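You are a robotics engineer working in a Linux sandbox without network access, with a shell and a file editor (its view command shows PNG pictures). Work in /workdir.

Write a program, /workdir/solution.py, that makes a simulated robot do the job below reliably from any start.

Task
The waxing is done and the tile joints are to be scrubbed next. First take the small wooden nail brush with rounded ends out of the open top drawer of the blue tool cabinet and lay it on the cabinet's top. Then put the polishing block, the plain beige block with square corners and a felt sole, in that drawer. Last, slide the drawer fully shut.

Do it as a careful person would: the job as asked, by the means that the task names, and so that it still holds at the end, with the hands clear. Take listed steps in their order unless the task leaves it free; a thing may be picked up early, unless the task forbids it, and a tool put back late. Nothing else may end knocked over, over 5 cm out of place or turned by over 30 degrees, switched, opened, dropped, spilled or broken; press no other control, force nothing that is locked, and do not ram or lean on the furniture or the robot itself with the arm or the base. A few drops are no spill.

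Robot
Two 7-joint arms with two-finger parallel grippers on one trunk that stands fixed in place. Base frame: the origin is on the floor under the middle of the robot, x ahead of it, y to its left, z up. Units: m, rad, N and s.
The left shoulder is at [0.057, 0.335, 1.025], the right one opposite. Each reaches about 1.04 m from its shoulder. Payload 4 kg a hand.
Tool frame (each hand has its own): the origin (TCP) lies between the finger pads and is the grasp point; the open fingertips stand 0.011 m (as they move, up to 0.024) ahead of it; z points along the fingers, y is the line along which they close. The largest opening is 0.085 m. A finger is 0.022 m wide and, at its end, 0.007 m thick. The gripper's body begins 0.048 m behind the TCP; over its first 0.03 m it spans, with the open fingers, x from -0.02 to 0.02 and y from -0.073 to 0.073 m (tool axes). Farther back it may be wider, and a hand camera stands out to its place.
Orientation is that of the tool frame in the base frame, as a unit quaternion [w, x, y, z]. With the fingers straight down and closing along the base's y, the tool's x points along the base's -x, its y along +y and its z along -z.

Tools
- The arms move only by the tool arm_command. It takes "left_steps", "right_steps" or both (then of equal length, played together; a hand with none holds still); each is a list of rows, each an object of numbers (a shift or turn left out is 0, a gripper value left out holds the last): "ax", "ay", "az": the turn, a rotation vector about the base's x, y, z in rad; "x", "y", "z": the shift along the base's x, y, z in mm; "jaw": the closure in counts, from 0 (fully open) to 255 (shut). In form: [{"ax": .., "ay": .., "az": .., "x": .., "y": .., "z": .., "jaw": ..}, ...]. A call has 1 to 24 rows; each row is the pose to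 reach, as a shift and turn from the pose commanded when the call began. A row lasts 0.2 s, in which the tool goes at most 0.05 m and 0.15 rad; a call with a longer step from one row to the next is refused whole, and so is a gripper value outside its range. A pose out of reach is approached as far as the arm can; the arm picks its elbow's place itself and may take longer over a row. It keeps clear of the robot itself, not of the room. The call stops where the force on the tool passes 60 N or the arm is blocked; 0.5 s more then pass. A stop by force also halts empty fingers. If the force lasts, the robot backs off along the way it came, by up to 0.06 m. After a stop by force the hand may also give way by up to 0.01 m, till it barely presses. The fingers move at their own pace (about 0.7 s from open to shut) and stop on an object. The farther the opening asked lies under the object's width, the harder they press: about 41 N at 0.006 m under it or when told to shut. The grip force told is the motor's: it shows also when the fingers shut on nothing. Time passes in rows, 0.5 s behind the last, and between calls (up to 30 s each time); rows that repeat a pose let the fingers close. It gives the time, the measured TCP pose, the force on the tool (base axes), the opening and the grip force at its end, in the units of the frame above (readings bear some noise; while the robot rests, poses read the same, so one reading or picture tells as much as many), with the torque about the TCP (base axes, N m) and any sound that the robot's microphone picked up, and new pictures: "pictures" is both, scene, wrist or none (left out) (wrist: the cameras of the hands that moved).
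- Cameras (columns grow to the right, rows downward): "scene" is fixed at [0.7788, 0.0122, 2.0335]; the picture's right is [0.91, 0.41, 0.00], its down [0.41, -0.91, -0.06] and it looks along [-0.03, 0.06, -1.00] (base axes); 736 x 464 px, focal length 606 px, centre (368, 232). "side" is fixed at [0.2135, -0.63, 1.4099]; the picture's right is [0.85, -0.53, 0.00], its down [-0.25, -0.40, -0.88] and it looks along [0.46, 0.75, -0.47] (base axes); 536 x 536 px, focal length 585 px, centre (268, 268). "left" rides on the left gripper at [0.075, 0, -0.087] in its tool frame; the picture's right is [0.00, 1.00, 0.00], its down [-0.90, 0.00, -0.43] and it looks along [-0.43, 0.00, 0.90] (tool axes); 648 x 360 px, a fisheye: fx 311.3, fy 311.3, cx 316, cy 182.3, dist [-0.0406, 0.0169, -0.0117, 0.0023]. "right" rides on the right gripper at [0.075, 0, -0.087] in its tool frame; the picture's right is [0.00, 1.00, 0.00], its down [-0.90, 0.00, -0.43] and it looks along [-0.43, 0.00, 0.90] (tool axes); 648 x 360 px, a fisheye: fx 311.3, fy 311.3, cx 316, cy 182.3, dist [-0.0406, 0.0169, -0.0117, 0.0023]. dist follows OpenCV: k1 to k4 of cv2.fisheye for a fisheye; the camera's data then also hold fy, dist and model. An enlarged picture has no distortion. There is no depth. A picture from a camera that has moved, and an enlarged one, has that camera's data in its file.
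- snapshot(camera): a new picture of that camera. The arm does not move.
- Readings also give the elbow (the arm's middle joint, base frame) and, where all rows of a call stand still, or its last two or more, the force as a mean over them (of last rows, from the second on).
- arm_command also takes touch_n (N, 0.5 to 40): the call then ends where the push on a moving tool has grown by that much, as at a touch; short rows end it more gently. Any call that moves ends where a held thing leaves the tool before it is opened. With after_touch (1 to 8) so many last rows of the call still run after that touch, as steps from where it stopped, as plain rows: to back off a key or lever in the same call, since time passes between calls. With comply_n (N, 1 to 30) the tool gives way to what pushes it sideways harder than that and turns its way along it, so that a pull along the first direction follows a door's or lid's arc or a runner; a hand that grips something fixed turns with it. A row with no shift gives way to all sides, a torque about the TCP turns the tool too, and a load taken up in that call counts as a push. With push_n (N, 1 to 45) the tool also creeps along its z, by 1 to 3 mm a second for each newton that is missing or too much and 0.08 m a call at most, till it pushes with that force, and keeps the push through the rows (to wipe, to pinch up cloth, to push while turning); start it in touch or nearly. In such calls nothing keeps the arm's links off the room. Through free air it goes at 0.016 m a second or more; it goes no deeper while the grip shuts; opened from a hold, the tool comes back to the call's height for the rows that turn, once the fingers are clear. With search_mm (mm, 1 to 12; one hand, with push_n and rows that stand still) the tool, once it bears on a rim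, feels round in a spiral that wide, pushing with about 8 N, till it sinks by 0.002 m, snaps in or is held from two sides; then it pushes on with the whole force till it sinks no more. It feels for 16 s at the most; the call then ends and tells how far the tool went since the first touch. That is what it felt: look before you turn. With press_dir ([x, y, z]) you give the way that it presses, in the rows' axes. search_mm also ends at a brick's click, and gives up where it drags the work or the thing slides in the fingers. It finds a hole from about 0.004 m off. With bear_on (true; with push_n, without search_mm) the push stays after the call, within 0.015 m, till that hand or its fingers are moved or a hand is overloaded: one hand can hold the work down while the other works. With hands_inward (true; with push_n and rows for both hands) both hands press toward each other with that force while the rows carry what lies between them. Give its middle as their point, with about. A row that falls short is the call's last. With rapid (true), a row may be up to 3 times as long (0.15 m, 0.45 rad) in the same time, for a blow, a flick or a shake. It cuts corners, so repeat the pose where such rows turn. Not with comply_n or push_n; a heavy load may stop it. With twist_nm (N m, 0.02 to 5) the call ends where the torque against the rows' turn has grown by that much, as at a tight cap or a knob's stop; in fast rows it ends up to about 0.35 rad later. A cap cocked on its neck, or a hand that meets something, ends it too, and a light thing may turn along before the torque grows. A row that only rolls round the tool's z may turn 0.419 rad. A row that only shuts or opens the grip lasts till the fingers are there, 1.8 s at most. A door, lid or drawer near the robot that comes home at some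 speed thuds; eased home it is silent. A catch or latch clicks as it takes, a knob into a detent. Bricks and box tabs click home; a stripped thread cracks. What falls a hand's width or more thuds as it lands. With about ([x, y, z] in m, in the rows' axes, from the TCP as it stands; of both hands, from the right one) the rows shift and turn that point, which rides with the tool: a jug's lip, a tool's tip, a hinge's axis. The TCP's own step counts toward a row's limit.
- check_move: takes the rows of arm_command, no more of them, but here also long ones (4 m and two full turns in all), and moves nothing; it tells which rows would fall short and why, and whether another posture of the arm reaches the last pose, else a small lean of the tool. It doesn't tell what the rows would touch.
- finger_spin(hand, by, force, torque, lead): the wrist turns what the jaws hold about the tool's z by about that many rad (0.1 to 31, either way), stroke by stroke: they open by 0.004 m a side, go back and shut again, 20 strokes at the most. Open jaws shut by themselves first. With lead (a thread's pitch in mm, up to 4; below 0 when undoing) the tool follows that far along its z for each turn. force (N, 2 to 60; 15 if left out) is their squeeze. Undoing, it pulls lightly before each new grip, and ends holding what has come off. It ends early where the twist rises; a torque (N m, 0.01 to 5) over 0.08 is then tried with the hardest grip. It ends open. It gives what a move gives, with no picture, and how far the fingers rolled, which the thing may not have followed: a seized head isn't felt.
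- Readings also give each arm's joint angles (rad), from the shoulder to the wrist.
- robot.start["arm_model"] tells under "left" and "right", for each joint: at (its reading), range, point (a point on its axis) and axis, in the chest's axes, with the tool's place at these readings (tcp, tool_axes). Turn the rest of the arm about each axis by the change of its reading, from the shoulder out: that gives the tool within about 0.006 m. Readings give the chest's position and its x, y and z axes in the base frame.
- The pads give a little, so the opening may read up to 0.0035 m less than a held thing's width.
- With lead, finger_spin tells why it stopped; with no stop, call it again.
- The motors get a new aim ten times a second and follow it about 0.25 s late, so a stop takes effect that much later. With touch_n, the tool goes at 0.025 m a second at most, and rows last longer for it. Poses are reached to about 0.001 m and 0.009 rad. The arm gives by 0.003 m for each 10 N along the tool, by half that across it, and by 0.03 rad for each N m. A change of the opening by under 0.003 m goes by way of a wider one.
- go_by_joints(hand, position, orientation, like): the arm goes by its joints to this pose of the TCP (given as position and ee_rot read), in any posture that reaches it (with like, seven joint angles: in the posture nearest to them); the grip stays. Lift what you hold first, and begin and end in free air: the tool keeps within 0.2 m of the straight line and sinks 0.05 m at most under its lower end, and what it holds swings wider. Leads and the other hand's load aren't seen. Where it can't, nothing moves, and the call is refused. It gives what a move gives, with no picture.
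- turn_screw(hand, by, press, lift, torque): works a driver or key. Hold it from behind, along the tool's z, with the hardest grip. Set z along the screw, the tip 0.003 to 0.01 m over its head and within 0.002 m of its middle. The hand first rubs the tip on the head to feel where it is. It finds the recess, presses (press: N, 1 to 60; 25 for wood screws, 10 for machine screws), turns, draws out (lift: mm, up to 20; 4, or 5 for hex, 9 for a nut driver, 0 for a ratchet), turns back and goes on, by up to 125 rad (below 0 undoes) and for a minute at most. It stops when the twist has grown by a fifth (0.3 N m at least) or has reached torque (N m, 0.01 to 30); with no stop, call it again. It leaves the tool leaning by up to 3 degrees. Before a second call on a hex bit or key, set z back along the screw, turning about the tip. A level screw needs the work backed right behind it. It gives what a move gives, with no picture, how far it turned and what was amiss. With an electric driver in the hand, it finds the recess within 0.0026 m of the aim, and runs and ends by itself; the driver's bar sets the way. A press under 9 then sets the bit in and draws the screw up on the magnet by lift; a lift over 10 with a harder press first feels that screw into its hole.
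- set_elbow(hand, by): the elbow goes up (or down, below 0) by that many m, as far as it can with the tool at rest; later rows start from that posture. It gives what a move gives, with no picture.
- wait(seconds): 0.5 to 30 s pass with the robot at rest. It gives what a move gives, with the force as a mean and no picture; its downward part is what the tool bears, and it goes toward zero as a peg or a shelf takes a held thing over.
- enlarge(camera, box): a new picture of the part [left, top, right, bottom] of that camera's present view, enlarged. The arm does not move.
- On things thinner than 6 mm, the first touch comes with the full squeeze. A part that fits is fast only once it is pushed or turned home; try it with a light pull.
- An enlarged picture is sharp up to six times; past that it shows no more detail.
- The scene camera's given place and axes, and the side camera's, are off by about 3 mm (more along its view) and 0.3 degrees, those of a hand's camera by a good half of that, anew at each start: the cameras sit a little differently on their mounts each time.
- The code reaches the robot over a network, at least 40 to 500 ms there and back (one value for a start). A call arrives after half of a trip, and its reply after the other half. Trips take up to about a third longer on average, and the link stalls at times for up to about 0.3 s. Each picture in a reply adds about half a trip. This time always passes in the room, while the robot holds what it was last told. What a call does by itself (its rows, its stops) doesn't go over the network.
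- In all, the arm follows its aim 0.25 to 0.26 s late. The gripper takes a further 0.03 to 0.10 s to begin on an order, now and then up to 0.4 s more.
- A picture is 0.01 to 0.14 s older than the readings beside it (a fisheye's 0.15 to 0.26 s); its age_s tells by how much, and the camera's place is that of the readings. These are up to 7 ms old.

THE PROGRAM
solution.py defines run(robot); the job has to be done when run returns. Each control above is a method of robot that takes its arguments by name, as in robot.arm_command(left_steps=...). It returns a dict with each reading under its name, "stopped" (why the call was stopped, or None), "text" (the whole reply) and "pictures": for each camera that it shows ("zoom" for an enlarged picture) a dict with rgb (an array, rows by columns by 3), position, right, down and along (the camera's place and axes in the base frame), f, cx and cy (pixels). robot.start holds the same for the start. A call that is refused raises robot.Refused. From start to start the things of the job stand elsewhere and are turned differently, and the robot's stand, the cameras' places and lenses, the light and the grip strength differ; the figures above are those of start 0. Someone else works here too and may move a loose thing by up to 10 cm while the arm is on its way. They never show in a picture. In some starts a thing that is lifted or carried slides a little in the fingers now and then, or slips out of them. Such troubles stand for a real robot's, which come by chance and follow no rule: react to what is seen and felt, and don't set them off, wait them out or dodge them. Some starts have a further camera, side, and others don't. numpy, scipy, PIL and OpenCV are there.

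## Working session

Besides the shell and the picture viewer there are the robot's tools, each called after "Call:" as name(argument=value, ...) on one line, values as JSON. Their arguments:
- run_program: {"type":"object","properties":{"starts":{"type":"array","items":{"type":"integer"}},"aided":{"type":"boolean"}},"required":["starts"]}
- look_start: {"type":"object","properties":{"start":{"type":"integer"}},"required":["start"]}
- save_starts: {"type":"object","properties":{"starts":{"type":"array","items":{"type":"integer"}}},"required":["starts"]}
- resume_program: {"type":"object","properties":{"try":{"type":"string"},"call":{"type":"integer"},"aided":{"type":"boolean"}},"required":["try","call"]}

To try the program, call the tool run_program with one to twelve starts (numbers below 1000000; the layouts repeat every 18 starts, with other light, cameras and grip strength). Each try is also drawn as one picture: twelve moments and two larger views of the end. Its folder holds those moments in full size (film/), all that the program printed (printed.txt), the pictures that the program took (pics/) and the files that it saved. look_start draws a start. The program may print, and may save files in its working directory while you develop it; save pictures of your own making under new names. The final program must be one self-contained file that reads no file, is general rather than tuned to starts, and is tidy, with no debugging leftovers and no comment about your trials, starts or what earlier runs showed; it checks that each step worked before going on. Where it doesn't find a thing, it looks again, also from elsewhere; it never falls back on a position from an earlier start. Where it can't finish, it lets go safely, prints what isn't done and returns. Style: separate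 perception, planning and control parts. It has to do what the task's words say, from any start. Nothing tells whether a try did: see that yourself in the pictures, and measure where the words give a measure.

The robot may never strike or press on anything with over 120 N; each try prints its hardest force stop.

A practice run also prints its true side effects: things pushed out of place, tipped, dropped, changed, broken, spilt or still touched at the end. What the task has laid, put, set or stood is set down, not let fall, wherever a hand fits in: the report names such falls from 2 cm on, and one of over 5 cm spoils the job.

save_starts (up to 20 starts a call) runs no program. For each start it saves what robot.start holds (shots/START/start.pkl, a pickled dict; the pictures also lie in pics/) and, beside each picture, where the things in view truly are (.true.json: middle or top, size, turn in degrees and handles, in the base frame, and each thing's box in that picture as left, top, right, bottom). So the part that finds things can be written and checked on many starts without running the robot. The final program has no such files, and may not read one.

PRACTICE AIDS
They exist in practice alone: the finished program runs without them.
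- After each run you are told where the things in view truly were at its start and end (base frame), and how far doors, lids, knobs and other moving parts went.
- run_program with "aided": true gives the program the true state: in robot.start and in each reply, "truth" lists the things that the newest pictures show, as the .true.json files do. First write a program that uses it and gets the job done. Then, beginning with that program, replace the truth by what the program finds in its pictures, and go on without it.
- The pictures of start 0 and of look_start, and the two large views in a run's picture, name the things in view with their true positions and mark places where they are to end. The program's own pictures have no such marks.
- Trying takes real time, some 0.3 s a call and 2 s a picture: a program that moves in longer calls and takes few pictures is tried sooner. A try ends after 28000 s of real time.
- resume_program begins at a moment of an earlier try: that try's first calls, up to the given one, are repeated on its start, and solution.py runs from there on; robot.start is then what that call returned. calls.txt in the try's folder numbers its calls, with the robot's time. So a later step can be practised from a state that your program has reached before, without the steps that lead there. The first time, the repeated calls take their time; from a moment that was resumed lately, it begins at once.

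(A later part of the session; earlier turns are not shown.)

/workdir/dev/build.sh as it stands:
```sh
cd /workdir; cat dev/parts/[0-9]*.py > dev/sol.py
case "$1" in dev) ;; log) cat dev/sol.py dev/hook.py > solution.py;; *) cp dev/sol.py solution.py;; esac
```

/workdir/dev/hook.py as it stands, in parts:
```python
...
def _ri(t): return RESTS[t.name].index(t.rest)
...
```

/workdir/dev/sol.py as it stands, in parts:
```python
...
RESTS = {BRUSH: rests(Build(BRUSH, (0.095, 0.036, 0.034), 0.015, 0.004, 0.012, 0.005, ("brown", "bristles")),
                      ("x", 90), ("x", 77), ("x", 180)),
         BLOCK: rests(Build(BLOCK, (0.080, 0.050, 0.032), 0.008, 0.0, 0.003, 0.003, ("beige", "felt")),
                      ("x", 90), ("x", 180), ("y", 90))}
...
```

Call:
run_program(starts=[1,2,3,8], aided=true)

```text
start 1: the program crashed; ended at 113 s after 69 calls; force stops 0; side effects: none; picture: runs/013_start1/film.png
truly, at the start (base frame, m): nail brush middle [0.585, 0.279, 0.869], turned 142.0 degrees; cabinet top top [0.918, 0.15, 0.96], turned -90.0 degrees; felt polishing block middle [0.903, 0.04, 0.976], turned 64.0 degrees; top cabinet drawer inside top [0.659, 0.15, 0.852], turned -90.0 degrees; top cabinet drawer middle [0.569, 0.15, 0.872], slid to 0.25 (shut 0.0, open 0.375)
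truly, at the end (base frame, m): nail brush middle [0.758, 0.056, 0.977], turned 114.0 degrees; cabinet top top [0.918, 0.15, 0.96], turned -90.0 degrees; felt polishing block middle [0.903, 0.04, 0.976], turned 64.0 degrees; top cabinet drawer inside top [0.659, 0.15, 0.852], turned -90.0 degrees; top cabinet drawer middle [0.569, 0.15, 0.872], slid to 0.25 (shut 0.0, open 0.375); paste wax tin middle [0.81, 0.204, 0.974], turned 0.0 degrees; hand brush middle [0.91, -0.1, 0.999], turned 0.0 degrees; degreaser bottle middle [1.03, 0.164, 1.095], turned -90.0 degrees; second cabinet drawer middle [0.819, 0.15, 0.779], slid to 0.0 (shut 0.0, open 0.375); degreaser bottle trigger middle [1.03, 0.2, 1.185], turned to -0.0 degrees (shut 0.0, open 20.0); ink pad middle [0.95, 0.314, 0.968], turned -90.0 degrees; batch card middle [0.79, 0.384, 0.96], turned -90.0 degrees; third cabinet drawer middle [0.819, 0.15, 0.685], slid to 0.0 (shut 0.0, open 0.375)
truly, parts that move: top cabinet drawer slides from 0 (shut) to 375 (open) mm: 250 at the start, 250 to 250 on the way, 250 at the end; second cabinet drawer slides from 0 (shut) to 375 (open) mm: 0 at the start, 0 to 0 on the way, 0 at the end; third cabinet drawer slides from 0 (shut) to 375 (open) mm: 0 at the start, 0 to 0 on the way, 0 at the end; fourth cabinet drawer slides from 0 (shut) to 375 (open) mm: 0 at the start, 0 to 0 on the way, 0 at the end; degreaser bottle trigger turns from 0 (shut) to 20 (open) degrees: -0 at the start, -0 to -0 on the way, -0 at the end
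Traceback (most recent call last):
  File "solution.py", line 2100, in run
    step()
    ~~~~^^
  File "solution.py", line 2080, in lay_brush
    self.transfer(BRUSH, MAT_Z)
    ~~~~~~~~~~~~~^^^^^^^^^^^^^^
  File "solution.py", line 1889, in transfer
    thing = self.find(name)
  File "solution.py", line 1798, in find
    if name in self.look(["scene", *(hand for hand in HANDS if hand not in self.parked)]):
               ~~~~~~~~~^^^^^^^^^^^^^^^^^^^^^^^^^^^^^^^^^^^^^^^^^^^^^^^^^^^^^^^^^^^^^^^^^
  File "solution.py", line 1742, in look
    return self.update([self.view(camera) for camera in cameras])
           ~~~~~~~~~~~^^^^^^^^^^^^^^^^^^^^^^^^^^^^^^^^^^^^^^^^^^^
  File "solution.py", line 2164, in _update
    things={n: (_ri(t), t.x, t.y, t.z, t.yaw) for n, t in sc.things.items()}, reading={k: v for k, v in self.driver.reading.items() if k not in ("pictures", "arm_model")},
                ~~~^^^
  File "solution.py", line 2118, in _ri
    def _ri(t): return RESTS[t.name].index(t.rest)
                       ~~~~~~~~~~~~~~~~~~~^^^^^^^^
ValueError: <<run_path>.Rest object at 0x7fbf4c74fd90> is not in list

start 2: the program crashed; ended at 173 s after 74 calls; force stops 0; side effects: none; picture: runs/013_start2/film.png
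truly, at the start (base frame, m): nail brush middle [0.561, -0.03, 0.869], turned -29.0 degrees; cabinet top top [0.968, 0.1, 0.96], turned -90.0 degrees; felt polishing block middle [0.894, -0.061, 0.976], turned -51.0 degrees; top cabinet drawer inside top [0.709, 0.1, 0.852], turned -90.0 degrees; top cabinet drawer middle [0.619, 0.1, 0.872], slid to 0.25 (shut 0.0, open 0.375)
truly, at the end (base frame, m): nail brush middle [0.819, 0.175, 0.977], turned -146.0 degrees; cabinet top top [0.968, 0.1, 0.96], turned -90.0 degrees; felt polishing block middle [0.894, -0.061, 0.976], turned -51.0 degrees; top cabinet drawer inside top [0.602, 0.1, 0.852], turned -90.0 degrees; top cabinet drawer middle [0.513, 0.1, 0.872], slid to 0.3565 (shut 0.0, open 0.375); paste wax tin middle [0.925, 0.12, 0.974], turned 0.0 degrees; batch card middle [0.905, 0.3, 0.96], turned -90.0 degrees; second cabinet drawer middle [0.869, 0.1, 0.779], slid to 0.0 (shut 0.0, open 0.375); ink pad middle [1.065, 0.23, 0.968], turned -90.0 degrees; hand brush middle [0.96, -0.15, 0.999], turned 0.0 degrees; rubber stamp middle [1.045, 0.35, 0.999], turned -90.0 degrees; degreaser bottle middle [1.145, 0.081, 1.095], turned -90.0 degrees; third cabinet drawer middle [0.869, 0.1, 0.685], slid to 0.0 (shut 0.0, open 0.375); degreaser bottle trigger middle [1.145, 0.117, 1.185], turned to -0.0 degrees (shut 0.0, open 20.0)
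truly, parts that move: top cabinet drawer slides from 0 (shut) to 375 (open) mm: 250 at the start, 250 to 356.5 on the way, 356.5 at the end; second cabinet drawer slides from 0 (shut) to 375 (open) mm: 0 at the start, 0 to 0 on the way, 0 at the end; third cabinet drawer slides from 0 (shut) to 375 (open) mm: 0 at the start, 0 to 0 on the way, 0 at the end; degreaser bottle trigger turns from 0 (shut) to 20 (open) degrees: -0 at the start, -0 to -0 on the way, -0 at the end; fourth cabinet drawer slides from 0 (shut) to 375 (open) mm: 0 at the start, 0 to 0 on the way, 0 at the end
Traceback (most recent call last):
  File "solution.py", line 2100, in run
    step()
    ~~~~^^
  File "solution.py", line 2080, in lay_brush
    self.transfer(BRUSH, MAT_Z)
    ~~~~~~~~~~~~~^^^^^^^^^^^^^^
  File "solution.py", line 1889, in transfer
    thing = self.find(name)
  File "solution.py", line 1798, in find
    if name in self.look(["scene", *(hand for hand in HANDS if hand not in self.parked)]):
               ~~~~~~~~~^^^^^^^^^^^^^^^^^^^^^^^^^^^^^^^^^^^^^^^^^^^^^^^^^^^^^^^^^^^^^^^^^
  File "solution.py", line 1742, in look
    return self.update([self.view(camera) for camera in cameras])
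           ~~~~~~~~~~~^^^^^^^^^^^^^^^^^^^^^^^^^^^^^^^^^^^^^^^^^^^
  File "solution.py", line 2164, in _update
    things={n: (_ri(t), t.x, t.y, t.z, t.yaw) for n, t in sc.things.items()}, reading={k: v for k, v in self.driver.reading.items() if k not in ("pictures", "arm_model")},
                ~~~^^^
  File "solution.py", line 2118, in _ri
    def _ri(t): return RESTS[t.name].index(t.rest)
                       ~~~~~~~~~~~~~~~~~~~^^^^^^^^
ValueError: <<run_path>.Rest object at 0x7fdd40b00d70> is not in list

start 3: the program crashed; ended at 96 s after 52 calls; force stops 0; side effects: none; picture: runs/013_start3/film.png
truly, at the start (base frame, m): nail brush middle [0.683, 0.131, 0.869], turned -98.0 degrees; cabinet top top [0.968, 0.15, 0.96], turned -90.0 degrees; felt polishing block middle [0.811, -0.02, 0.976], turned 4.0 degrees; top cabinet drawer inside top [0.709, 0.15, 0.852], turned -90.0 degrees; top cabinet drawer middle [0.619, 0.15, 0.872], slid to 0.25 (shut 0.0, open 0.375)
truly, at the end (base frame, m): nail brush middle [0.82, 0.09, 0.977], turned 142.0 degrees; cabinet top top [0.968, 0.15, 0.96], turned -90.0 degrees; felt polishing block middle [0.811, -0.02, 0.976], turned 4.0 degrees; top cabinet drawer inside top [0.709, 0.15, 0.852], turned -90.0 degrees; top cabinet drawer middle [0.619, 0.15, 0.872], slid to 0.25 (shut 0.0, open 0.375); paste wax tin middle [0.91, 0.17, 0.974], turned 0.0 degrees; batch card middle [0.89, 0.35, 0.96], turned -90.0 degrees; hand brush middle [0.96, -0.1, 0.999], turned 0.0 degrees; ink pad middle [1.05, 0.28, 0.968], turned -90.0 degrees; second cabinet drawer middle [0.869, 0.15, 0.779], slid to 0.0 (shut 0.0, open 0.375); degreaser bottle middle [1.13, 0.131, 1.095], turned -90.0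 degrees; degreaser bottle trigger middle [1.13, 0.167, 1.185], turned to -0.0 degrees (shut 0.0, open 20.0); rubber stamp middle [1.03, 0.4, 0.999], turned -90.0 degrees; third cabinet drawer middle [0.869, 0.15, 0.685], slid to 0.0 (shut 0.0, open 0.375)
truly, parts that move: top cabinet drawer slides from 0 (shut) to 375 (open) mm: 250 at the start, 250 to 250 on the way, 250 at the end; second cabinet drawer slides from 0 (shut) to 375 (open) mm: 0 at the start, 0 to 0 on the way, 0 at the end; third cabinet drawer slides from 0 (shut) to 375 (open) mm: 0 at the start, 0 to 0 on the way, 0 at the end; fourth cabinet drawer slides from 0 (shut) to 375 (open) mm: 0 at the start, 0 to 0 on the way, 0 at the end; degreaser bottle trigger turns from 0 (shut) to 20 (open) degrees: -0 at the start, -0 to -0 on the way, -0 at the end
Traceback (most recent call last):
  File "solution.py", line 2100, in run
    step()
    ~~~~^^
  File "solution.py", line 2080, in lay_brush
    self.transfer(BRUSH, MAT_Z)
    ~~~~~~~~~~~~~^^^^^^^^^^^^^^
  File "solution.py", line 1889, in transfer
    thing = self.find(name)
  File "solution.py", line 1798, in find
    if name in self.look(["scene", *(hand for hand in HANDS if hand not in self.parked)]):
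               ~~~~~~~~~^^^^^^^^^^^^^^^^^^^^^^^^^^^^^^^^^^^^^^^^^^^^^^^^^^^^^^^^^^^^^^^^^
  File "solution.py", line 1742, in look
    return self.update([self.view(camera) for camera in cameras])
           ~~~~~~~~~~~^^^^^^^^^^^^^^^^^^^^^^^^^^^^^^^^^^^^^^^^^^^
  File "solution.py", line 2164, in _update
    things={n: (_ri(t), t.x, t.y, t.z, t.yaw) for n, t in sc.things.items()}, reading={k: v for k, v in self.driver.reading.items() if k not in ("pictures", "arm_model")},
                ~~~^^^
  File "solution.py", line 2118, in _ri
    def _ri(t): return RESTS[t.name].index(t.rest)
                       ~~~~~~~~~~~~~~~~~~~^^^^^^^^
ValueError: <<run_path>.Rest object at 0x7f046cabf960> is not in list

start 8: the program crashed; ended at 89 s after 56 calls; force stops 0; side effects: none; picture: runs/013_start8/film.png
truly, at the start (base frame, m): nail brush middle [0.58, -0.072, 0.869], turned 168.0 degrees; cabinet top top [0.918, 0.1, 0.96], turned -90.0 degrees; felt polishing block middle [0.808, -0.042, 0.976], turned -113.0 degrees; top cabinet drawer inside top [0.659, 0.1, 0.852], turned -90.0 degrees; top cabinet drawer middle [0.569, 0.1, 0.872], slid to 0.25 (shut 0.0, open 0.375)
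truly, at the end (base frame, m): nail brush middle [0.755, 0.203, 0.977], turned 124.0 degrees; cabinet top top [0.918, 0.1, 0.96], turned -90.0 degrees; felt polishing block middle [0.808, -0.042, 0.976], turned -113.0 degrees; top cabinet drawer inside top [0.659, 0.1, 0.852], turned -90.0 degrees; top cabinet drawer middle [0.569, 0.1, 0.872], slid to 0.25 (shut 0.0, open 0.375); batch card middle [0.838, 0.3, 0.96], turned -90.0 degrees; paste wax tin middle [0.858, 0.12, 0.974], turned 0.0 degrees; ink pad middle [0.998, 0.23, 0.968], turned -90.0 degrees; rubber stamp middle [0.978, 0.35, 0.999], turned -90.0 degrees; second cabinet drawer middle [0.819, 0.1, 0.779], slid to 0.0 (shut 0.0, open 0.375); degreaser bottle middle [1.078, 0.081, 1.095], turned -90.0 degrees; hand brush middle [0.91, -0.15, 0.999], turned 0.0 degrees; third cabinet drawer middle [0.819, 0.1, 0.685], slid to 0.0 (shut 0.0, open 0.375)
truly, parts that move: top cabinet drawer slides from 0 (shut) to 375 (open) mm: 250 at the start, 250 to 250 on the way, 250 at the end; second cabinet drawer slides from 0 (shut) to 375 (open) mm: 0 at the start, 0 to 0 on the way, 0 at the end; third cabinet drawer slides from 0 (shut) to 375 (open) mm: 0 at the start, 0 to 0 on the way, 0 at the end; fourth cabinet drawer slides from 0 (shut) to 375 (open) mm: 0 at the start, 0 to 0 on the way, 0 at the end; degreaser bottle trigger turns from 0 (shut) to 20 (open) degrees: -0 at the start, -0 to -0 on the way, -0 at the end
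Traceback (most recent call last):
  File "solution.py", line 2100, in run
    step()
    ~~~~^^
  File "solution.py", line 2080, in lay_brush
    self.transfer(BRUSH, MAT_Z)
    ~~~~~~~~~~~~~^^^^^^^^^^^^^^
  File "solution.py", line 1889, in transfer
    thing = self.find(name)
  File "solution.py", line 1798, in find
    if name in self.look(["scene", *(hand for hand in HANDS if hand not in self.parked)]):
               ~~~~~~~~~^^^^^^^^^^^^^^^^^^^^^^^^^^^^^^^^^^^^^^^^^^^^^^^^^^^^^^^^^^^^^^^^^
  File "solution.py", line 1742, in look
    return self.update([self.view(camera) for camera in cameras])
           ~~~~~~~~~~~^^^^^^^^^^^^^^^^^^^^^^^^^^^^^^^^^^^^^^^^^^^
  File "solution.py", line 2164, in _update
    things={n: (_ri(t), t.x, t.y, t.z, t.yaw) for n, t in sc.things.items()}, reading={k: v for k, v in self.driver.reading.items() if k not in ("pictures", "arm_model")},
                ~~~^^^
  File "solution.py", line 2118, in _ri
    def _ri(t): return RESTS[t.name].index(t.rest)
                       ~~~~~~~~~~~~~~~~~~~^^^^^^^^
ValueError: <<run_path>.Rest object at 0x7f523ac5a8f0> is not in list
```

```bash
cd /workdir; python - <<'EOF'
p='dev/hook.py'; s=open(p).read()
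s=s.replace("def _ri(t): return RESTS[t.name].index(t.rest)","def _ri(t): return int(np.argmin([abs(r.up[2]-t.rest.up[2])+abs(r.size[2]-t.rest.size[2])*50 for r in RESTS[t.name]]))")
s=s.replace("things={n: (_ri(t), t.x, t.y, t.z, t.yaw) for n, t in sc.things.items()},","things={n: (_ri(t), t.x, t.y, t.z, t.yaw) for n, t in sc.things.items()}, turns={n: t.rest.turn.as_rotvec() for n, t in sc.things.items()},")
open(p,'w').write(s)
EOF
sh dev/build.sh log; grep -h "PLAN\|make_room\|pull\|nudge\|carry\|FAIL" runs/013_start2/log.txt | cut -c1-170
```

```text
[40] PLAN 11.4s left c4.5 yaw-8 sk20 t22 r-9 ah3 z44 o71 -> [ 0.814  0.205  1.004 -0.171]
[40] PLAN 8.4s right c3.0 yaw122 sk-30 t45 r0 ah19 z28 o71 -> [0.794 0.129 0.988 0.921]
[40] PLAN 6.5s right c2.3 yaw132 sk-20 t53 r0 ah6 z26 o71 -> [0.812 0.171 0.986 0.593]
[40] PLAN 7.6s right c2.0 yaw132 sk-20 t53 r0 ah6 z26 o71 -> [0.812 0.171 0.986 0.593]
[104] pull_drawer 0s -> True
[104] make_room 23s -> True
[106] PLAN 9.5s right c2.3 yaw131 sk-20 t45 r0 ah19 z28 o71 -> [0.801 0.164 0.988 0.593]
[171] carry 1s -> True
```

Call:
run_program(starts=[1,2,3,8], aided=true)

```text
start 1: the program ran to its end; ended at 206 s after 123 calls; force stops 0; side effects: none; picture: runs/014_start1/film.png
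truly, at the start (base frame, m): nail brush middle [0.585, 0.279, 0.869], turned 142.0 degrees; cabinet top top [0.918, 0.15, 0.96], turned -90.0 degrees; felt polishing block middle [0.903, 0.04, 0.976], turned 64.0 degrees; top cabinet drawer inside top [0.659, 0.15, 0.852], turned -90.0 degrees; top cabinet drawer middle [0.569, 0.15, 0.872], slid to 0.25 (shut 0.0, open 0.375)
truly, at the end (base frame, m): nail brush middle [0.758, 0.072, 0.977], turned 114.0 degrees; cabinet top top [0.918, 0.15, 0.96], turned -90.0 degrees; felt polishing block middle [0.873, -0.014, 0.868], turned 30.0 degrees; top cabinet drawer middle [0.819, 0.15, 0.872], slid to -0.0 (shut 0.0, open 0.375)
truly, parts that move: top cabinet drawer slides from 0 (shut) to 375 (open) mm: 250 at the start, -0 to 250 on the way, -0 at the end; second cabinet drawer slides from 0 (shut) to 375 (open) mm: 0 at the start, 0 to 0 on the way, 0 at the end; third cabinet drawer slides from 0 (shut) to 375 (open) mm: 0 at the start, 0 to 0 on the way, 0 at the end; fourth cabinet drawer slides from 0 (shut) to 375 (open) mm: 0 at the start, 0 to 0 on the way, 0 at the end; degreaser bottle trigger turns from 0 (shut) to 20 (open) degrees: -0 at the start, -0 to -0 on the way, -0 at the end

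start 2: the program ran to its end; ended at 369 s after 182 calls; force stops 0; side effects: none; picture: runs/014_start2/film.png
truly, at the start (base frame, m): nail brush middle [0.561, -0.03, 0.869], turned -29.0 degrees; cabinet top top [0.968, 0.1, 0.96], turned -90.0 degrees; felt polishing block middle [0.894, -0.061, 0.976], turned -51.0 degrees; top cabinet drawer inside top [0.709, 0.1, 0.852], turned -90.0 degrees; top cabinet drawer middle [0.619, 0.1, 0.872], slid to 0.25 (shut 0.0, open 0.375)
truly, at the end (base frame, m): nail brush middle [0.819, 0.158, 0.977], turned -127.0 degrees; cabinet top top [0.968, 0.1, 0.96], turned -90.0 degrees; felt polishing block middle [0.948, -0.095, 0.868], turned -156.0 degrees; top cabinet drawer middle [0.869, 0.1, 0.872], slid to -0.0 (shut 0.0, open 0.375)
truly, parts that move: top cabinet drawer slides from 0 (shut) to 375 (open) mm: 250 at the start, -0 to 357.3 on the way, -0 at the end; second cabinet drawer slides from 0 (shut) to 375 (open) mm: 0 at the start, 0 to 0 on the way, 0 at the end; third cabinet drawer slides from 0 (shut) to 375 (open) mm: 0 at the start, 0 to 0 on the way, 0 at the end; degreaser bottle trigger turns from 0 (shut) to 20 (open) degrees: -0 at the start, -0 to -0 on the way, -0 at the end; fourth cabinet drawer slides from 0 (shut) to 375 (open) mm: 0 at the start, 0 to 0 on the way, 0 at the end

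start 3: the program ran to its end; ended at 180 s after 98 calls; force stops 0; side effects: none; picture: runs/014_start3/film.png
truly, at the start (base frame, m): nail brush middle [0.683, 0.131, 0.869], turned -98.0 degrees; cabinet top top [0.968, 0.15, 0.96], turned -90.0 degrees; felt polishing block middle [0.811, -0.02, 0.976], turned 4.0 degrees; top cabinet drawer inside top [0.709, 0.15, 0.852], turned -90.0 degrees; top cabinet drawer middle [0.619, 0.15, 0.872], slid to 0.25 (shut 0.0, open 0.375)
truly, at the end (base frame, m): nail brush middle [0.816, 0.093, 0.977], turned 142.0 degrees; cabinet top top [0.968, 0.15, 0.96], turned -90.0 degrees; felt polishing block middle [0.923, 0.0, 0.868], turned -28.0 degrees; top cabinet drawer middle [0.869, 0.15, 0.872], slid to -0.0 (shut 0.0, open 0.375)
truly, parts that move: top cabinet drawer slides from 0 (shut) to 375 (open) mm: 250 at the start, -0 to 250 on the way, -0 at the end; second cabinet drawer slides from 0 (shut) to 375 (open) mm: 0 at the start, 0 to 0 on the way, 0 at the end; third cabinet drawer slides from 0 (shut) to 375 (open) mm: 0 at the start, 0 to 0 on the way, 0 at the end; fourth cabinet drawer slides from 0 (shut) to 375 (open) mm: 0 at the start, 0 to 0 on the way, 0 at the end; degreaser bottle trigger turns from 0 (shut) to 20 (open) degrees: -0 at the start, -0 to -0 on the way, -0 at the end

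start 8: the program ran to its end; ended at 174 s after 106 calls; force stops 0; side effects: none; picture: runs/014_start8/film.png
truly, at the start (base frame, m): nail brush middle [0.58, -0.072, 0.869], turned 168.0 degrees; cabinet top top [0.918, 0.1, 0.96], turned -90.0 degrees; felt polishing block middle [0.808, -0.042, 0.976], turned -113.0 degrees; top cabinet drawer inside top [0.659, 0.1, 0.852], turned -90.0 degrees; top cabinet drawer middle [0.569, 0.1, 0.872], slid to 0.25 (shut 0.0, open 0.375)
truly, at the end (base frame, m): nail brush middle [0.755, 0.205, 0.977], turned 124.0 degrees; cabinet top top [0.918, 0.1, 0.96], turned -90.0 degrees; felt polishing block middle [0.859, -0.003, 0.868], turned -148.0 degrees; top cabinet drawer middle [0.819, 0.1, 0.872], slid to -0.0 (shut 0.0, open 0.375)
truly, parts that move: top cabinet drawer slides from 0 (shut) to 375 (open) mm: 250 at the start, -0 to 250 on the way, -0 at the end; second cabinet drawer slides from 0 (shut) to 375 (open) mm: 0 at the start, 0 to 0 on the way, 0 at the end; third cabinet drawer slides from 0 (shut) to 375 (open) mm: 0 at the start, 0 to 0 on the way, 0 at the end; fourth cabinet drawer slides from 0 (shut) to 375 (open) mm: 0 at the start, 0 to 0 on the way, 0 at the end; degreaser bottle trigger turns from 0 (shut) to 20 (open) degrees: -0 at the start, -0 to -0 on the way, -0 at the end
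```

```bash
cd /workdir; cat > dev/brief.sh <<'EOF'
for d in "$@"; do echo "== $d"; grep -h "PLAN\|make_room\|pull_\|nudge\|carry \|FAIL\|grasp .*False\|approach .*None\|Not fin\|set_down .*False" $d/log.txt | cut -c1-120; done
EOF
sh dev/brief.sh runs/014_*; cut -c1-200 runs/014_start1/log.txt | head -70
```

```text
== runs/014_start1
[37] PLAN 2.7s left c0.8 yaw-38 sk0 t30 r0 ah4 z29 o71 -> [ 0.755  0.076  0.989 -1.146]
[87] carry 1s -> True
[90] PLAN 1.2s right c2.4 yaw34 sk-30 t53 r0 ah6 z36 o85 -> [0.613 0.039 0.888 0.596]
    PLAY FAILED miss [0.715 0.591 1.277] stopped in row 4 (right hand): the held thing left the tool; the commanded pose
[123] carry 0s -> False
[124] PLAN 1.7s right c1.5 yaw25 sk-10 t53 r0 ah6 z25 o85 -> [ 0.613 -0.021  0.877  0.519]
    PLAY FAILED miss [0.412 1.168 5.044] None open 0.0501 q[ 0.532  0.663  0.045  2.059  0.08  -0.506 -0.079] {}
    PLAY FAILED miss [-1.388 -2.632 -5.3  ] None open 0.0854 q[ 0.538  0.59   0.051  2.049  0.072 -0.41  -0.073] {}
[164] carry 1s -> True
== runs/014_start2
[39] PLAN 5.9s right c3.6 yaw122 sk-30 t45 r0 ah19 z28 o71 -> [0.794 0.129 0.988 0.921]
[39] PLAN 6.9s right c2.8 yaw132 sk-20 t45 r0 ah6 z28 o71 -> [0.802 0.125 0.988 0.906]
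[39] PLAN 7.1s right c2.3 yaw132 sk-20 t53 r0 ah6 z26 o71 -> [0.812 0.171 0.986 0.592]
[39] PLAN 8.4s right c1.9 yaw132 sk-20 t53 r0 ah6 z26 o71 -> [0.812 0.171 0.986 0.592]
[103] pull_drawer 0s -> True
[103] make_room 23s -> True
[105] PLAN 9.0s right c2.0 yaw131 sk-20 t53 r0 ah20 z26 o71 -> [0.806 0.144 0.986 0.927]
[167] carry 1s -> True
[172] PLAN 1.4s left c0.8 yaw-42 sk10 t53 r0 ah6 z25 o85 -> [ 0.656 -0.078  0.877 -0.608]
    PLAY FAILED miss [ 0.159 -1.053 -0.2  ] stopped in row 7 (left hand): the held thing left the tool; the commanded po
[218] carry 1s -> False
[220] PLAN 1.4s right c0.4 yaw145 sk0 t-15 r0 ah-2 z27 o85 -> [ 0.591 -0.096  0.879  0.424]
    PLAY FAILED miss [15.639  5.263 -0.487] stopped in row 24 (right hand): the held thing left the tool; the commanded 
[269] carry 1s -> False
[279] PLAN 1.3s right c0.1 yaw65 sk0 t0 r0 ah0 z26 o75 -> [ 0.589 -0.096  0.878  0.424]
[322] carry 1s -> True
== runs/014_start3
[36] PLAN 6.2s left c2.3 yaw54 sk-30 t45 r-9 ah6 z31 o71 -> [ 0.814  0.094  0.991 -0.661]
[93] carry 1s -> True
[97] PLAN 1.5s left c0.4 yaw-5 sk-10 t38 r0 ah5 z27 o85 -> [ 0.666  0.003  0.879 -0.502]
[139] carry 1s -> True
== runs/014_start8
[36] PLAN 3.8s left c1.1 yaw-11 sk0 t22 r0 ah3 z29 o61 -> [ 0.753  0.208  0.989 -0.967]
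[88] carry 1s -> True
[92] PLAN 1.2s right c1.2 yaw47 sk-20 t30 r-9 ah4 z32 o85 -> [ 0.603 -0.007  0.884  0.545]
[136] carry 1s -> True
[3] look1 1.7s ['N0 [-0.334  0.131  0.852] yaw142.4 q1.00 ERR(-4.2,0.1,0.4)', 'P0 [-0.013 -0.11   0.96 ] yaw64.2 q1.00 ERR(-2.0,-3.6,0.2)'] {'tin': [-0.105, 0.054, 0], 'hand brush': [-0.003, -0.253, 0
    travel True 1 off [ 0.145 -0.004  0.127  0.004  0.014  0.    -0.01 ] None
[33] look2 2.1s ['N0 [-0.334  0.13   0.852] yaw142.7 q1.00 ERR(-3.4,-1.8,0.7)', 'P0 [-0.014 -0.11   0.96 ] yaw64.6 q1.00 ERR(-1.4,-1.8,0.6)'] {'tin': [-0.105, 0.054, 0], 'hand brush': [-0.005, -0.252,
[33] survey Cabinet(x=np.float64(0.915632718445679), y=np.float64(0.1480315805228066), yaw=np.float64(0.002535078289083165), out=np.float64(0.24875095297623678)) {'scene': (np.float64(-1.2), np.float6
[37] look3 1.1s ['N0 [-0.334  0.13   0.852] yaw142.4 q1.00 ERR(-3.2,-1.8,0.4)', 'P0 [-0.014 -0.11   0.96 ] yaw64.7 q1.00 ERR(-1.2,-1.9,0.7)'] {}
[37] PLAN 2.7s left c0.8 yaw-38 sk0 t30 r0 ah4 z29 o71 -> [ 0.755  0.076  0.989 -1.146]
    jaws left 0.071 -> 0.0702 F[0.3, -0.2, -0.9] grip 0.0
[56] look4 1.0s ['N0 [-0.334  0.131  0.852] yaw142.8 q0.99 ERR(-3.2,-1.3,0.8)', 'P0 [-0.014 -0.11   0.96 ] yaw64.4 q1.00 ERR(-1.0,-2.2,0.4)'] {}
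[61] look5 1.0s ['N0 [-0.333  0.131  0.852] yaw142.6 q1.00 ERR(-3.1,-0.5,0.6)', 'P0 [-0.013 -0.11   0.96 ] yaw63.9 q1.00 ERR(-0.3,-2.5,-0.1)'] {}
[63] approach 2s -> left c0.8 yaw-38 sk0 t30 r0 ah4 z29 o71 -> [ 0.755  0.076  0.989 -1.146]
    feel False miss [ 1.528 -0.204 -0.336] F[0.0, -0.3, -0.8]  open 0.0702 
    jaws left 0.000 -> 0.0358 F[-1.3, 0.8, 0.0] grip 32.6
[68] grasp 0s -> True
[70] look6 1.0s ['P0 [-0.013 -0.11   0.96 ] yaw64.3 q1.00 ERR(-0.5,-2.4,0.3)'] {}
    feel True miss [ 0.924 -0.074 11.864] F[0.4, -0.4, 0.6] stopped in row 12 (left hand): touch open 0.0358 
    jaws left 0.071 -> 0.0707 F[0.0, 0.1, 0.0] grip 0.0
[87] set_down 0s -> True
[87] carry 1s -> True
[88] look7 1.0s ['N0 [-0.16  -0.075  0.96 ] yaw-66.2 q1.00 ERR(-1.8,0.4,-0.2)', 'P0 [-0.014 -0.11   0.96 ] yaw64.2 q1.00 ERR(-0.7,-1.6,0.2)'] {}
[90] look8 1.0s ['N0 [-0.16  -0.075  0.96 ] yaw-66.2 q1.00 ERR(-1.8,0.5,-0.2)', 'P0 [-0.014 -0.11   0.96 ] yaw64.3 q1.00 ERR(-0.8,-1.5,0.3)'] {}
[90] PLAN 1.2s right c2.4 yaw34 sk-30 t53 r0 ah6 z36 o85 -> [0.613 0.039 0.888 0.596]
    travel True 1 off [ 0.157 -0.007  0.14   0.007  0.012 -0.005 -0.013] None
[106] look9 1.0s ['N0 [-0.161 -0.078  0.96 ] yaw-66.8 q0.99 ERR(-2.8,-1.9,-0.8)', 'P0 [-0.014 -0.109  0.96 ] yaw64.1 q1.00 ERR(-1.3,-1.1,0.1)'] {}
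[112] look10 1.0s ['N0 [-0.16  -0.078  0.96 ] yaw-66.9 q1.00 ERR(-2.6,-2.1,-0.9)', 'P0 [-0.014 -0.108  0.96 ] yaw63.7 q1.00 ERR(-1.2,-0.2,-0.3)'] {}
[114] approach 2s -> right c2.4 yaw34 sk-30 t53 r0 ah6 z36 o85 -> [0.613 0.039 0.888 0.596]
    feel False miss [-1.766 -3.027 -1.523] F[-0.5, -1.2, 0.4]  open 0.085 
    jaws right 0.000 -> 0.0503 F[-0.1, -0.3, -1.2] grip 33.1
[119] grasp 0s -> True
    PLAY FAILED miss [0.715 0.591 1.277] stopped in row 4 (right hand): the held thing left the tool; the commanded pose is now the measured one open 0.0 q[ 0.316  0.981 -0.017  0.712 -0.374  0.581  0
    jaws right 0.085 -> 0.0853 F[0.2, 0.3, 0.6] grip 0.0
[123] carry 0s -> False
[124] look11 1.4s ['N0 [-0.161 -0.078  0.96 ] yaw-66.9 q1.00 ERR(-2.8,-1.9,-0.9)', 'P0 [-0.006 -0.113  0.96 ] yaw35.3 q0.98 ERR(-1.3,-0.7,0.3)'] {}
[124] PLAN 1.7s right c1.5 yaw25 sk-10 t53 r0 ah6 z25 o85 -> [ 0.613 -0.021  0.877  0.519]
[132] look12 1.0s ['N0 [-0.158 -0.076  0.96 ] yaw-65.9 q0.98 ERR(-0.5,-0.6,0.1)', 'P0 [-0.006 -0.113  0.96 ] yaw35.2 q1.00 ERR(-1.3,-1.1,0.2)'] {}
[137] look13 1.0s ['N0 [-0.161 -0.077  0.96 ] yaw-66.6 q1.00 ERR(-2.8,-1.8,-0.6)', 'P0 [-0.006 -0.112  0.96 ] yaw35.5 q1.00 ERR(-1.2,-0.2,0.5)'] {}
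[139] approach 2s -> right c1.5 yaw26 sk-10 t53 r0 ah6 z25 o85 -> [ 0.613 -0.021  0.877  0.519]
    feel False miss [ 1.611 -0.375  0.044] F[0.3, 0.0, -0.2]  open 0.0853 
    jaws right 0.000 -> 0.0501 F[0.7, 0.1, 2.0] grip 32.5
[143] grasp 0s -> True
[146] look14 0.9s ['N0 [-0.161 -0.077  0.96 ] yaw-66.5 q1.00 ERR(-2.8,-1.6,-0.5)'] {}
    feel True miss [ 1.112  2.668 16.944] F[0.5, 0.1, 0.0] stopped in row 10 (right hand): touch open 0.0501 
    PLAY FAILED miss [0.412 1.168 5.044] None open 0.0501 q[ 0.532  0.663  0.045  2.059  0.08  -0.506 -0.079] {}
    feel False miss [0.412 1.168 5.044] F[0.4, 2.9, 5.1]  open 0.0501 
    jaws right 0.085 -> 0.0854 F[0.1, -0.4, 0.3] grip 0.0
    PLAY FAILED miss [-1.388 -2.632 -5.3  ] None open 0.0854 q[ 0.538  0.59   0.051  2.049  0.072 -0.41  -0.073] {}
[164] set_down 0s -> True
[164] carry 1s -> True
[166] look15 1.0s ['N0 [-0.16  -0.078  0.96 ] yaw-67.4 q0.87 ERR(-2.0,-2.1,-1.4)', 'P0 [-0.295 -0.164  0.852] yaw30.0 q1.00 ERR(-2.2,-2.5,-0.0)'] {}
    jaws right 0.000 -> 0.0 F[0.2, -0.7, -0.2] grip 26.3
    feel False miss [-0.834 -1.304 -0.612] F[0.1, 0.2, 0.5]  open 0.0 
    feel True miss [-5.284 -1.431 -0.112] F[-0.5, 0.4, 0.3] stopped in row 22 (right hand): touch open 0.0 click
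    drawer (np.float64(3.666220242577994e-05), np.float64(0.19684184193611146))
[200] shut_drawer 0s -> None
```

Call:
run_program(starts=[10,11,12,13,14,15,16,17], aided=true)

```text
start 10: the program ran to its end; ended at 890 s after 311 calls; force stops 0; side effects: none; picture: runs/015_start10/film.png
truly, at the start (base frame, m): nail brush middle [0.462, -0.003, 0.869], turned -122.0 degrees; cabinet top top [0.861, -0.154, 0.96], turned -135.0 degrees; felt polishing block middle [0.618, -0.141, 0.976], turned -161.0 degrees; top cabinet drawer inside top [0.678, 0.029, 0.852], turned -135.0 degrees; top cabinet drawer middle [0.615, 0.093, 0.872], slid to 0.25 (shut 0.0, open 0.375); paste wax tin middle [0.751, -0.111, 0.974], turned -45.0 degrees; hand brush middle [0.679, -0.325, 0.999], turned -45.0 degrees
truly, at the end (base frame, m): nail brush middle [0.732, -0.231, 0.977], turned -171.0 degrees; cabinet top top [0.861, -0.154, 0.96], turned -135.0 degrees; felt polishing block middle [0.614, -0.122, 0.976], turned -135.0 degrees; top cabinet drawer inside top [0.678, 0.029, 0.852], turned -135.0 degrees; top cabinet drawer middle [0.615, 0.093, 0.872], slid to 0.25 (shut 0.0, open 0.375)
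truly, parts that move: top cabinet drawer slides from 0 (shut) to 375 (open) mm: 250 at the start, 250 to 250 on the way, 250 at the end; second cabinet drawer slides from 0 (shut) to 375 (open) mm: 0 at the start, 0 to 0 on the way, 0 at the end; third cabinet drawer slides from 0 (shut) to 375 (open) mm: 0 at the start, 0 to 0 on the way, 0 at the end; fourth cabinet drawer slides from 0 (shut) to 375 (open) mm: 0 at the start, 0 to 0 on the way, 0 at the end; degreaser bottle trigger turns from 0 (shut) to 20 (open) degrees: -0 at the start, -0 to -0 on the way, -0 at the end
Not finished, as the polishing block could not be moved: the polishing block is not in the drawer; the drawer is not shut.

start 11: the program ran to its end; ended at 318 s after 180 calls; force stops 0; side effects: none; picture: runs/015_start11/film.png
truly, at the start (base frame, m): nail brush middle [0.576, 0.027, 0.869], turned -122.0 degrees; cabinet top top [0.918, 0.15, 0.96], turned -90.0 degrees; felt polishing block middle [0.87, -0.012, 0.976], turned 3.0 degrees; top cabinet drawer inside top [0.659, 0.15, 0.852], turned -90.0 degrees; top cabinet drawer middle [0.569, 0.15, 0.872], slid to 0.25 (shut 0.0, open 0.375)
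truly, at the end (base frame, m): nail brush middle [0.781, 0.407, 0.977], turned -175.0 degrees; cabinet top top [0.918, 0.15, 0.96], turned -90.0 degrees; felt polishing block middle [0.874, 0.031, 0.868], turned -28.0 degrees; top cabinet drawer middle [0.819, 0.15, 0.872], slid to -0.0 (shut 0.0, open 0.375)
truly, parts that move: top cabinet drawer slides from 0 (shut) to 375 (open) mm: 250 at the start, -0 to 250 on the way, -0 at the end; second cabinet drawer slides from 0 (shut) to 375 (open) mm: 0 at the start, 0 to 0 on the way, 0 at the end; degreaser bottle trigger turns from 0 (shut) to 20 (open) degrees: -0 at the start, -0 to -0 on the way, -0 at the end; third cabinet drawer slides from 0 (shut) to 375 (open) mm: 0 at the start, 0 to 0 on the way, 0 at the end

start 12: the program ran to its end; ended at 234 s after 117 calls; force stops 0; side effects: none; picture: runs/015_start12/film.png
truly, at the start (base frame, m): nail brush middle [0.652, 0.26, 0.869], turned 100.0 degrees; cabinet top top [0.968, 0.15, 0.96], turned -90.0 degrees; felt polishing block middle [0.888, -0.021, 0.976], turned -84.0 degrees; top cabinet drawer inside top [0.709, 0.15, 0.852], turned -90.0 degrees; top cabinet drawer middle [0.619, 0.15, 0.872], slid to 0.25 (shut 0.0, open 0.375)
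truly, at the end (base frame, m): nail brush middle [0.939, 0.117, 0.977], turned 166.0 degrees; cabinet top top [0.968, 0.15, 0.96], turned -90.0 degrees; felt polishing block middle [0.673, -0.071, 0.868], turned -65.0 degrees; top cabinet drawer inside top [0.709, 0.15, 0.852], turned -90.0 degrees; top cabinet drawer middle [0.619, 0.15, 0.872], slid to 0.25 (shut 0.0, open 0.375)
truly, parts that move: top cabinet drawer slides from 0 (shut) to 375 (open) mm: 250 at the start, 250 to 250 on the way, 250 at the end; degreaser bottle trigger turns from 0 (shut) to 20 (open) degrees: -0 at the start, -0 to -0 on the way, -0 at the end; second cabinet drawer slides from 0 (shut) to 375 (open) mm: 0 at the start, 0 to 0 on the way, 0 at the end; third cabinet drawer slides from 0 (shut) to 375 (open) mm: 0 at the start, 0 to 0 on the way, 0 at the end; fourth cabinet drawer slides from 0 (shut) to 375 (open) mm: 0 at the start, 0 to 0 on the way, 0 at the end
Not finished, as there is no way to set the polishing block down: the polishing block is not in the drawer; the drawer is not shut.

start 13: the program ran to its end; ended at 229 s after 111 calls; force stops 0; side effects: none; picture: runs/015_start13/film.png
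truly, at the start (base frame, m): nail brush middle [0.598, -0.01, 0.869], turned 119.0 degrees; cabinet top top [0.918, 0.15, 0.96], turned -90.0 degrees; felt polishing block middle [0.732, 0.086, 0.976], turned -75.0 degrees; top cabinet drawer inside top [0.659, 0.15, 0.852], turned -90.0 degrees; top cabinet drawer middle [0.569, 0.15, 0.872], slid to 0.25 (shut 0.0, open 0.375)
truly, at the end (base frame, m): nail brush middle [0.804, -0.015, 0.977], turned 155.0 degrees; cabinet top top [0.918, 0.15, 0.96], turned -90.0 degrees; felt polishing block middle [0.784, 0.205, 0.868], turned -111.0 degrees; top cabinet drawer middle [0.819, 0.15, 0.872], slid to -0.0 (shut 0.0, open 0.375)
truly, parts that move: top cabinet drawer slides from 0 (shut) to 375 (open) mm: 250 at the start, -0 to 250 on the way, -0 at the end; second cabinet drawer slides from 0 (shut) to 375 (open) mm: 0 at the start, 0 to 0 on the way, 0 at the end; third cabinet drawer slides from 0 (shut) to 375 (open) mm: 0 at the start, 0 to 0 on the way, 0 at the end; fourth cabinet drawer slides from 0 (shut) to 375 (open) mm: 0 at the start, 0 to 0 on the way, 0 at the end; degreaser bottle trigger turns from 0 (shut) to 20 (open) degrees: -0 at the start, -0 to -0 on the way, -0 at the end

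start 14: the program ran to its end; ended at 323 s after 158 calls; force stops 0; side effects: none; picture: runs/015_start14/film.png
truly, at the start (base frame, m): nail brush middle [0.618, 0.302, 0.869], turned -35.0 degrees; cabinet top top [0.918, 0.1, 0.96], turned -90.0 degrees; felt polishing block middle [0.944, 0.019, 0.976], turned -177.0 degrees; top cabinet drawer inside top [0.659, 0.1, 0.852], turned -90.0 degrees; top cabinet drawer middle [0.569, 0.1, 0.872], slid to 0.25 (shut 0.0, open 0.375)
truly, at the end (base frame, m): nail brush middle [0.771, -0.063, 0.977], turned -29.0 degrees; cabinet top top [0.918, 0.1, 0.96], turned -90.0 degrees; felt polishing block middle [0.869, 0.103, 0.868], turned 157.0 degrees; top cabinet drawer middle [0.819, 0.1, 0.872], slid to -0.0 (shut 0.0, open 0.375)
truly, parts that move: top cabinet drawer slides from 0 (shut) to 375 (open) mm: 250 at the start, -0 to 250 on the way, -0 at the end; second cabinet drawer slides from 0 (shut) to 375 (open) mm: 0 at the start, 0 to 0 on the way, 0 at the end; third cabinet drawer slides from 0 (shut) to 375 (open) mm: 0 at the start, 0 to 0 on the way, 0 at the end; fourth cabinet drawer slides from 0 (shut) to 375 (open) mm: 0 at the start, 0 to 0 on the way, 0 at the end; degreaser bottle trigger turns from 0 (shut) to 20 (open) degrees: -0 at the start, -0 to -0 on the way, -0 at the end

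start 15: the program ran to its end; ended at 203 s after 102 calls; force stops 0; side effects: none; picture: runs/015_start15/film.png
truly, at the start (base frame, m): nail brush middle [0.335, 0.529, 0.869], turned 97.0 degrees; cabinet top top [0.649, 0.72, 0.96], turned -45.0 degrees; felt polishing block middle [0.732, 0.578, 0.976], turned -130.0 degrees; top cabinet drawer inside top [0.466, 0.537, 0.852], turned -45.0 degrees; top cabinet drawer middle [0.403, 0.473, 0.872], slid to 0.25 (shut 0.0, open 0.375); paste wax tin middle [0.603, 0.614, 0.974], turned 45.0 degrees; batch card middle [0.461, 0.727, 0.96], turned -45.0 degrees
truly, at the end (base frame, m): nail brush middle [0.652, 0.493, 0.977], turned 130.0 degrees; cabinet top top [0.649, 0.72, 0.96], turned -45.0 degrees; felt polishing block middle [0.695, 0.593, 0.868], turned -170.0 degrees; top cabinet drawer middle [0.579, 0.65, 0.872], slid to -0.0 (shut 0.0, open 0.375)
truly, parts that move: top cabinet drawer slides from 0 (shut) to 375 (open) mm: 250 at the start, -0 to 250 on the way, -0 at the end; second cabinet drawer slides from 0 (shut) to 375 (open) mm: 0 at the start, 0 to 0 on the way, 0 at the end; third cabinet drawer slides from 0 (shut) to 375 (open) mm: 0 at the start, 0 to 0 on the way, 0 at the end; fourth cabinet drawer slides from 0 (shut) to 375 (open) mm: 0 at the start, 0 to 0 on the way, 0 at the end; degreaser bottle trigger turns from 0 (shut) to 20 (open) degrees: -0 at the start, -0 to -0 on the way, -0 at the end

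start 16: the program ran to its end; ended at 623 s after 296 calls; force stops 0; side effects: none; picture: runs/015_start16/film.png
truly, at the start (base frame, m): nail brush middle [0.65, 0.017, 0.869], turned -23.0 degrees; cabinet top top [0.918, 0.15, 0.96], turned -90.0 degrees; felt polishing block middle [0.915, -0.012, 0.976], turned 110.0 degrees; top cabinet drawer inside top [0.659, 0.15, 0.852], turned -90.0 degrees; top cabinet drawer middle [0.569, 0.15, 0.872], slid to 0.25 (shut 0.0, open 0.375); paste wax tin middle [0.752, 0.17, 0.974], turned 0.0 degrees; batch card middle [0.737, 0.35, 0.96], turned -90.0 degrees
truly, at the end (base frame, m): nail brush middle [0.867, 0.146, 0.977], turned -14.0 degrees; cabinet top top [0.918, 0.15, 0.96], turned -90.0 degrees; felt polishing block middle [0.915, -0.012, 0.976], turned 110.0 degrees; top cabinet drawer inside top [0.659, 0.15, 0.852], turned -90.0 degrees; top cabinet drawer middle [0.569, 0.15, 0.872], slid to 0.25 (shut 0.0, open 0.375)
truly, parts that move: top cabinet drawer slides from 0 (shut) to 375 (open) mm: 250 at the start, 250 to 250 on the way, 250 at the end; degreaser bottle trigger turns from 0 (shut) to 20 (open) degrees: -0 at the start, -0 to -0 on the way, -0 at the end; second cabinet drawer slides from 0 (shut) to 375 (open) mm: 0 at the start, 0 to 0 on the way, 0 at the end; third cabinet drawer slides from 0 (shut) to 375 (open) mm: 0 at the start, 0 to 0 on the way, 0 at the end; fourth cabinet drawer slides from 0 (shut) to 375 (open) mm: 0 at the start, 0 to 0 on the way, 0 at the end
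Not finished, as the polishing block could not be moved: the polishing block is not in the drawer; the drawer is not shut.

start 17: the program ran to its end; ended at 233 s after 138 calls; force stops 0; side effects: none; picture: runs/015_start17/film.png
truly, at the start (base frame, m): nail brush middle [0.485, -0.438, 0.869], turned 129.0 degrees; cabinet top top [0.5, -0.718, 0.96], turned 180.0 degrees; felt polishing block middle [0.339, -0.878, 0.976], turned -152.0 degrees; top cabinet drawer inside top [0.5, -0.459, 0.852], turned -180.0 degrees; top cabinet drawer middle [0.5, -0.369, 0.872], slid to 0.25 (shut 0.0, open 0.375); paste wax tin middle [0.52, -0.671, 0.974], turned -90.0 degrees; hand brush middle [0.25, -0.71, 0.999], turned -90.0 degrees
truly, at the end (base frame, m): nail brush middle [0.409, -0.57, 0.977], turned 146.0 degrees; cabinet top top [0.5, -0.718, 0.96], turned 180.0 degrees; felt polishing block middle [0.365, -0.633, 0.868], turned 170.0 degrees; top cabinet drawer middle [0.5, -0.619, 0.872], slid to -0.0 (shut 0.0, open 0.375); hand brush middle [0.25, -0.71, 0.999], turned -90.0 degrees
truly, parts that move: top cabinet drawer slides from 0 (shut) to 375 (open) mm: 250 at the start, -0 to 250 on the way, -0 at the end; second cabinet drawer slides from 0 (shut) to 375 (open) mm: 0 at the start, 0 to 0 on the way, 0 at the end; fourth cabinet drawer slides from 0 (shut) to 375 (open) mm: 0 at the start, 0 to 0 on the way, 0 at the end; degreaser bottle trigger turns from 0 (shut) to 20 (open) degrees: -0 at the start, -0 to -0 on the way, -0 at the end; third cabinet drawer slides from 0 (shut) to 375 (open) mm: 0 at the start, 0 to 0 on the way, 0 at the end
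```

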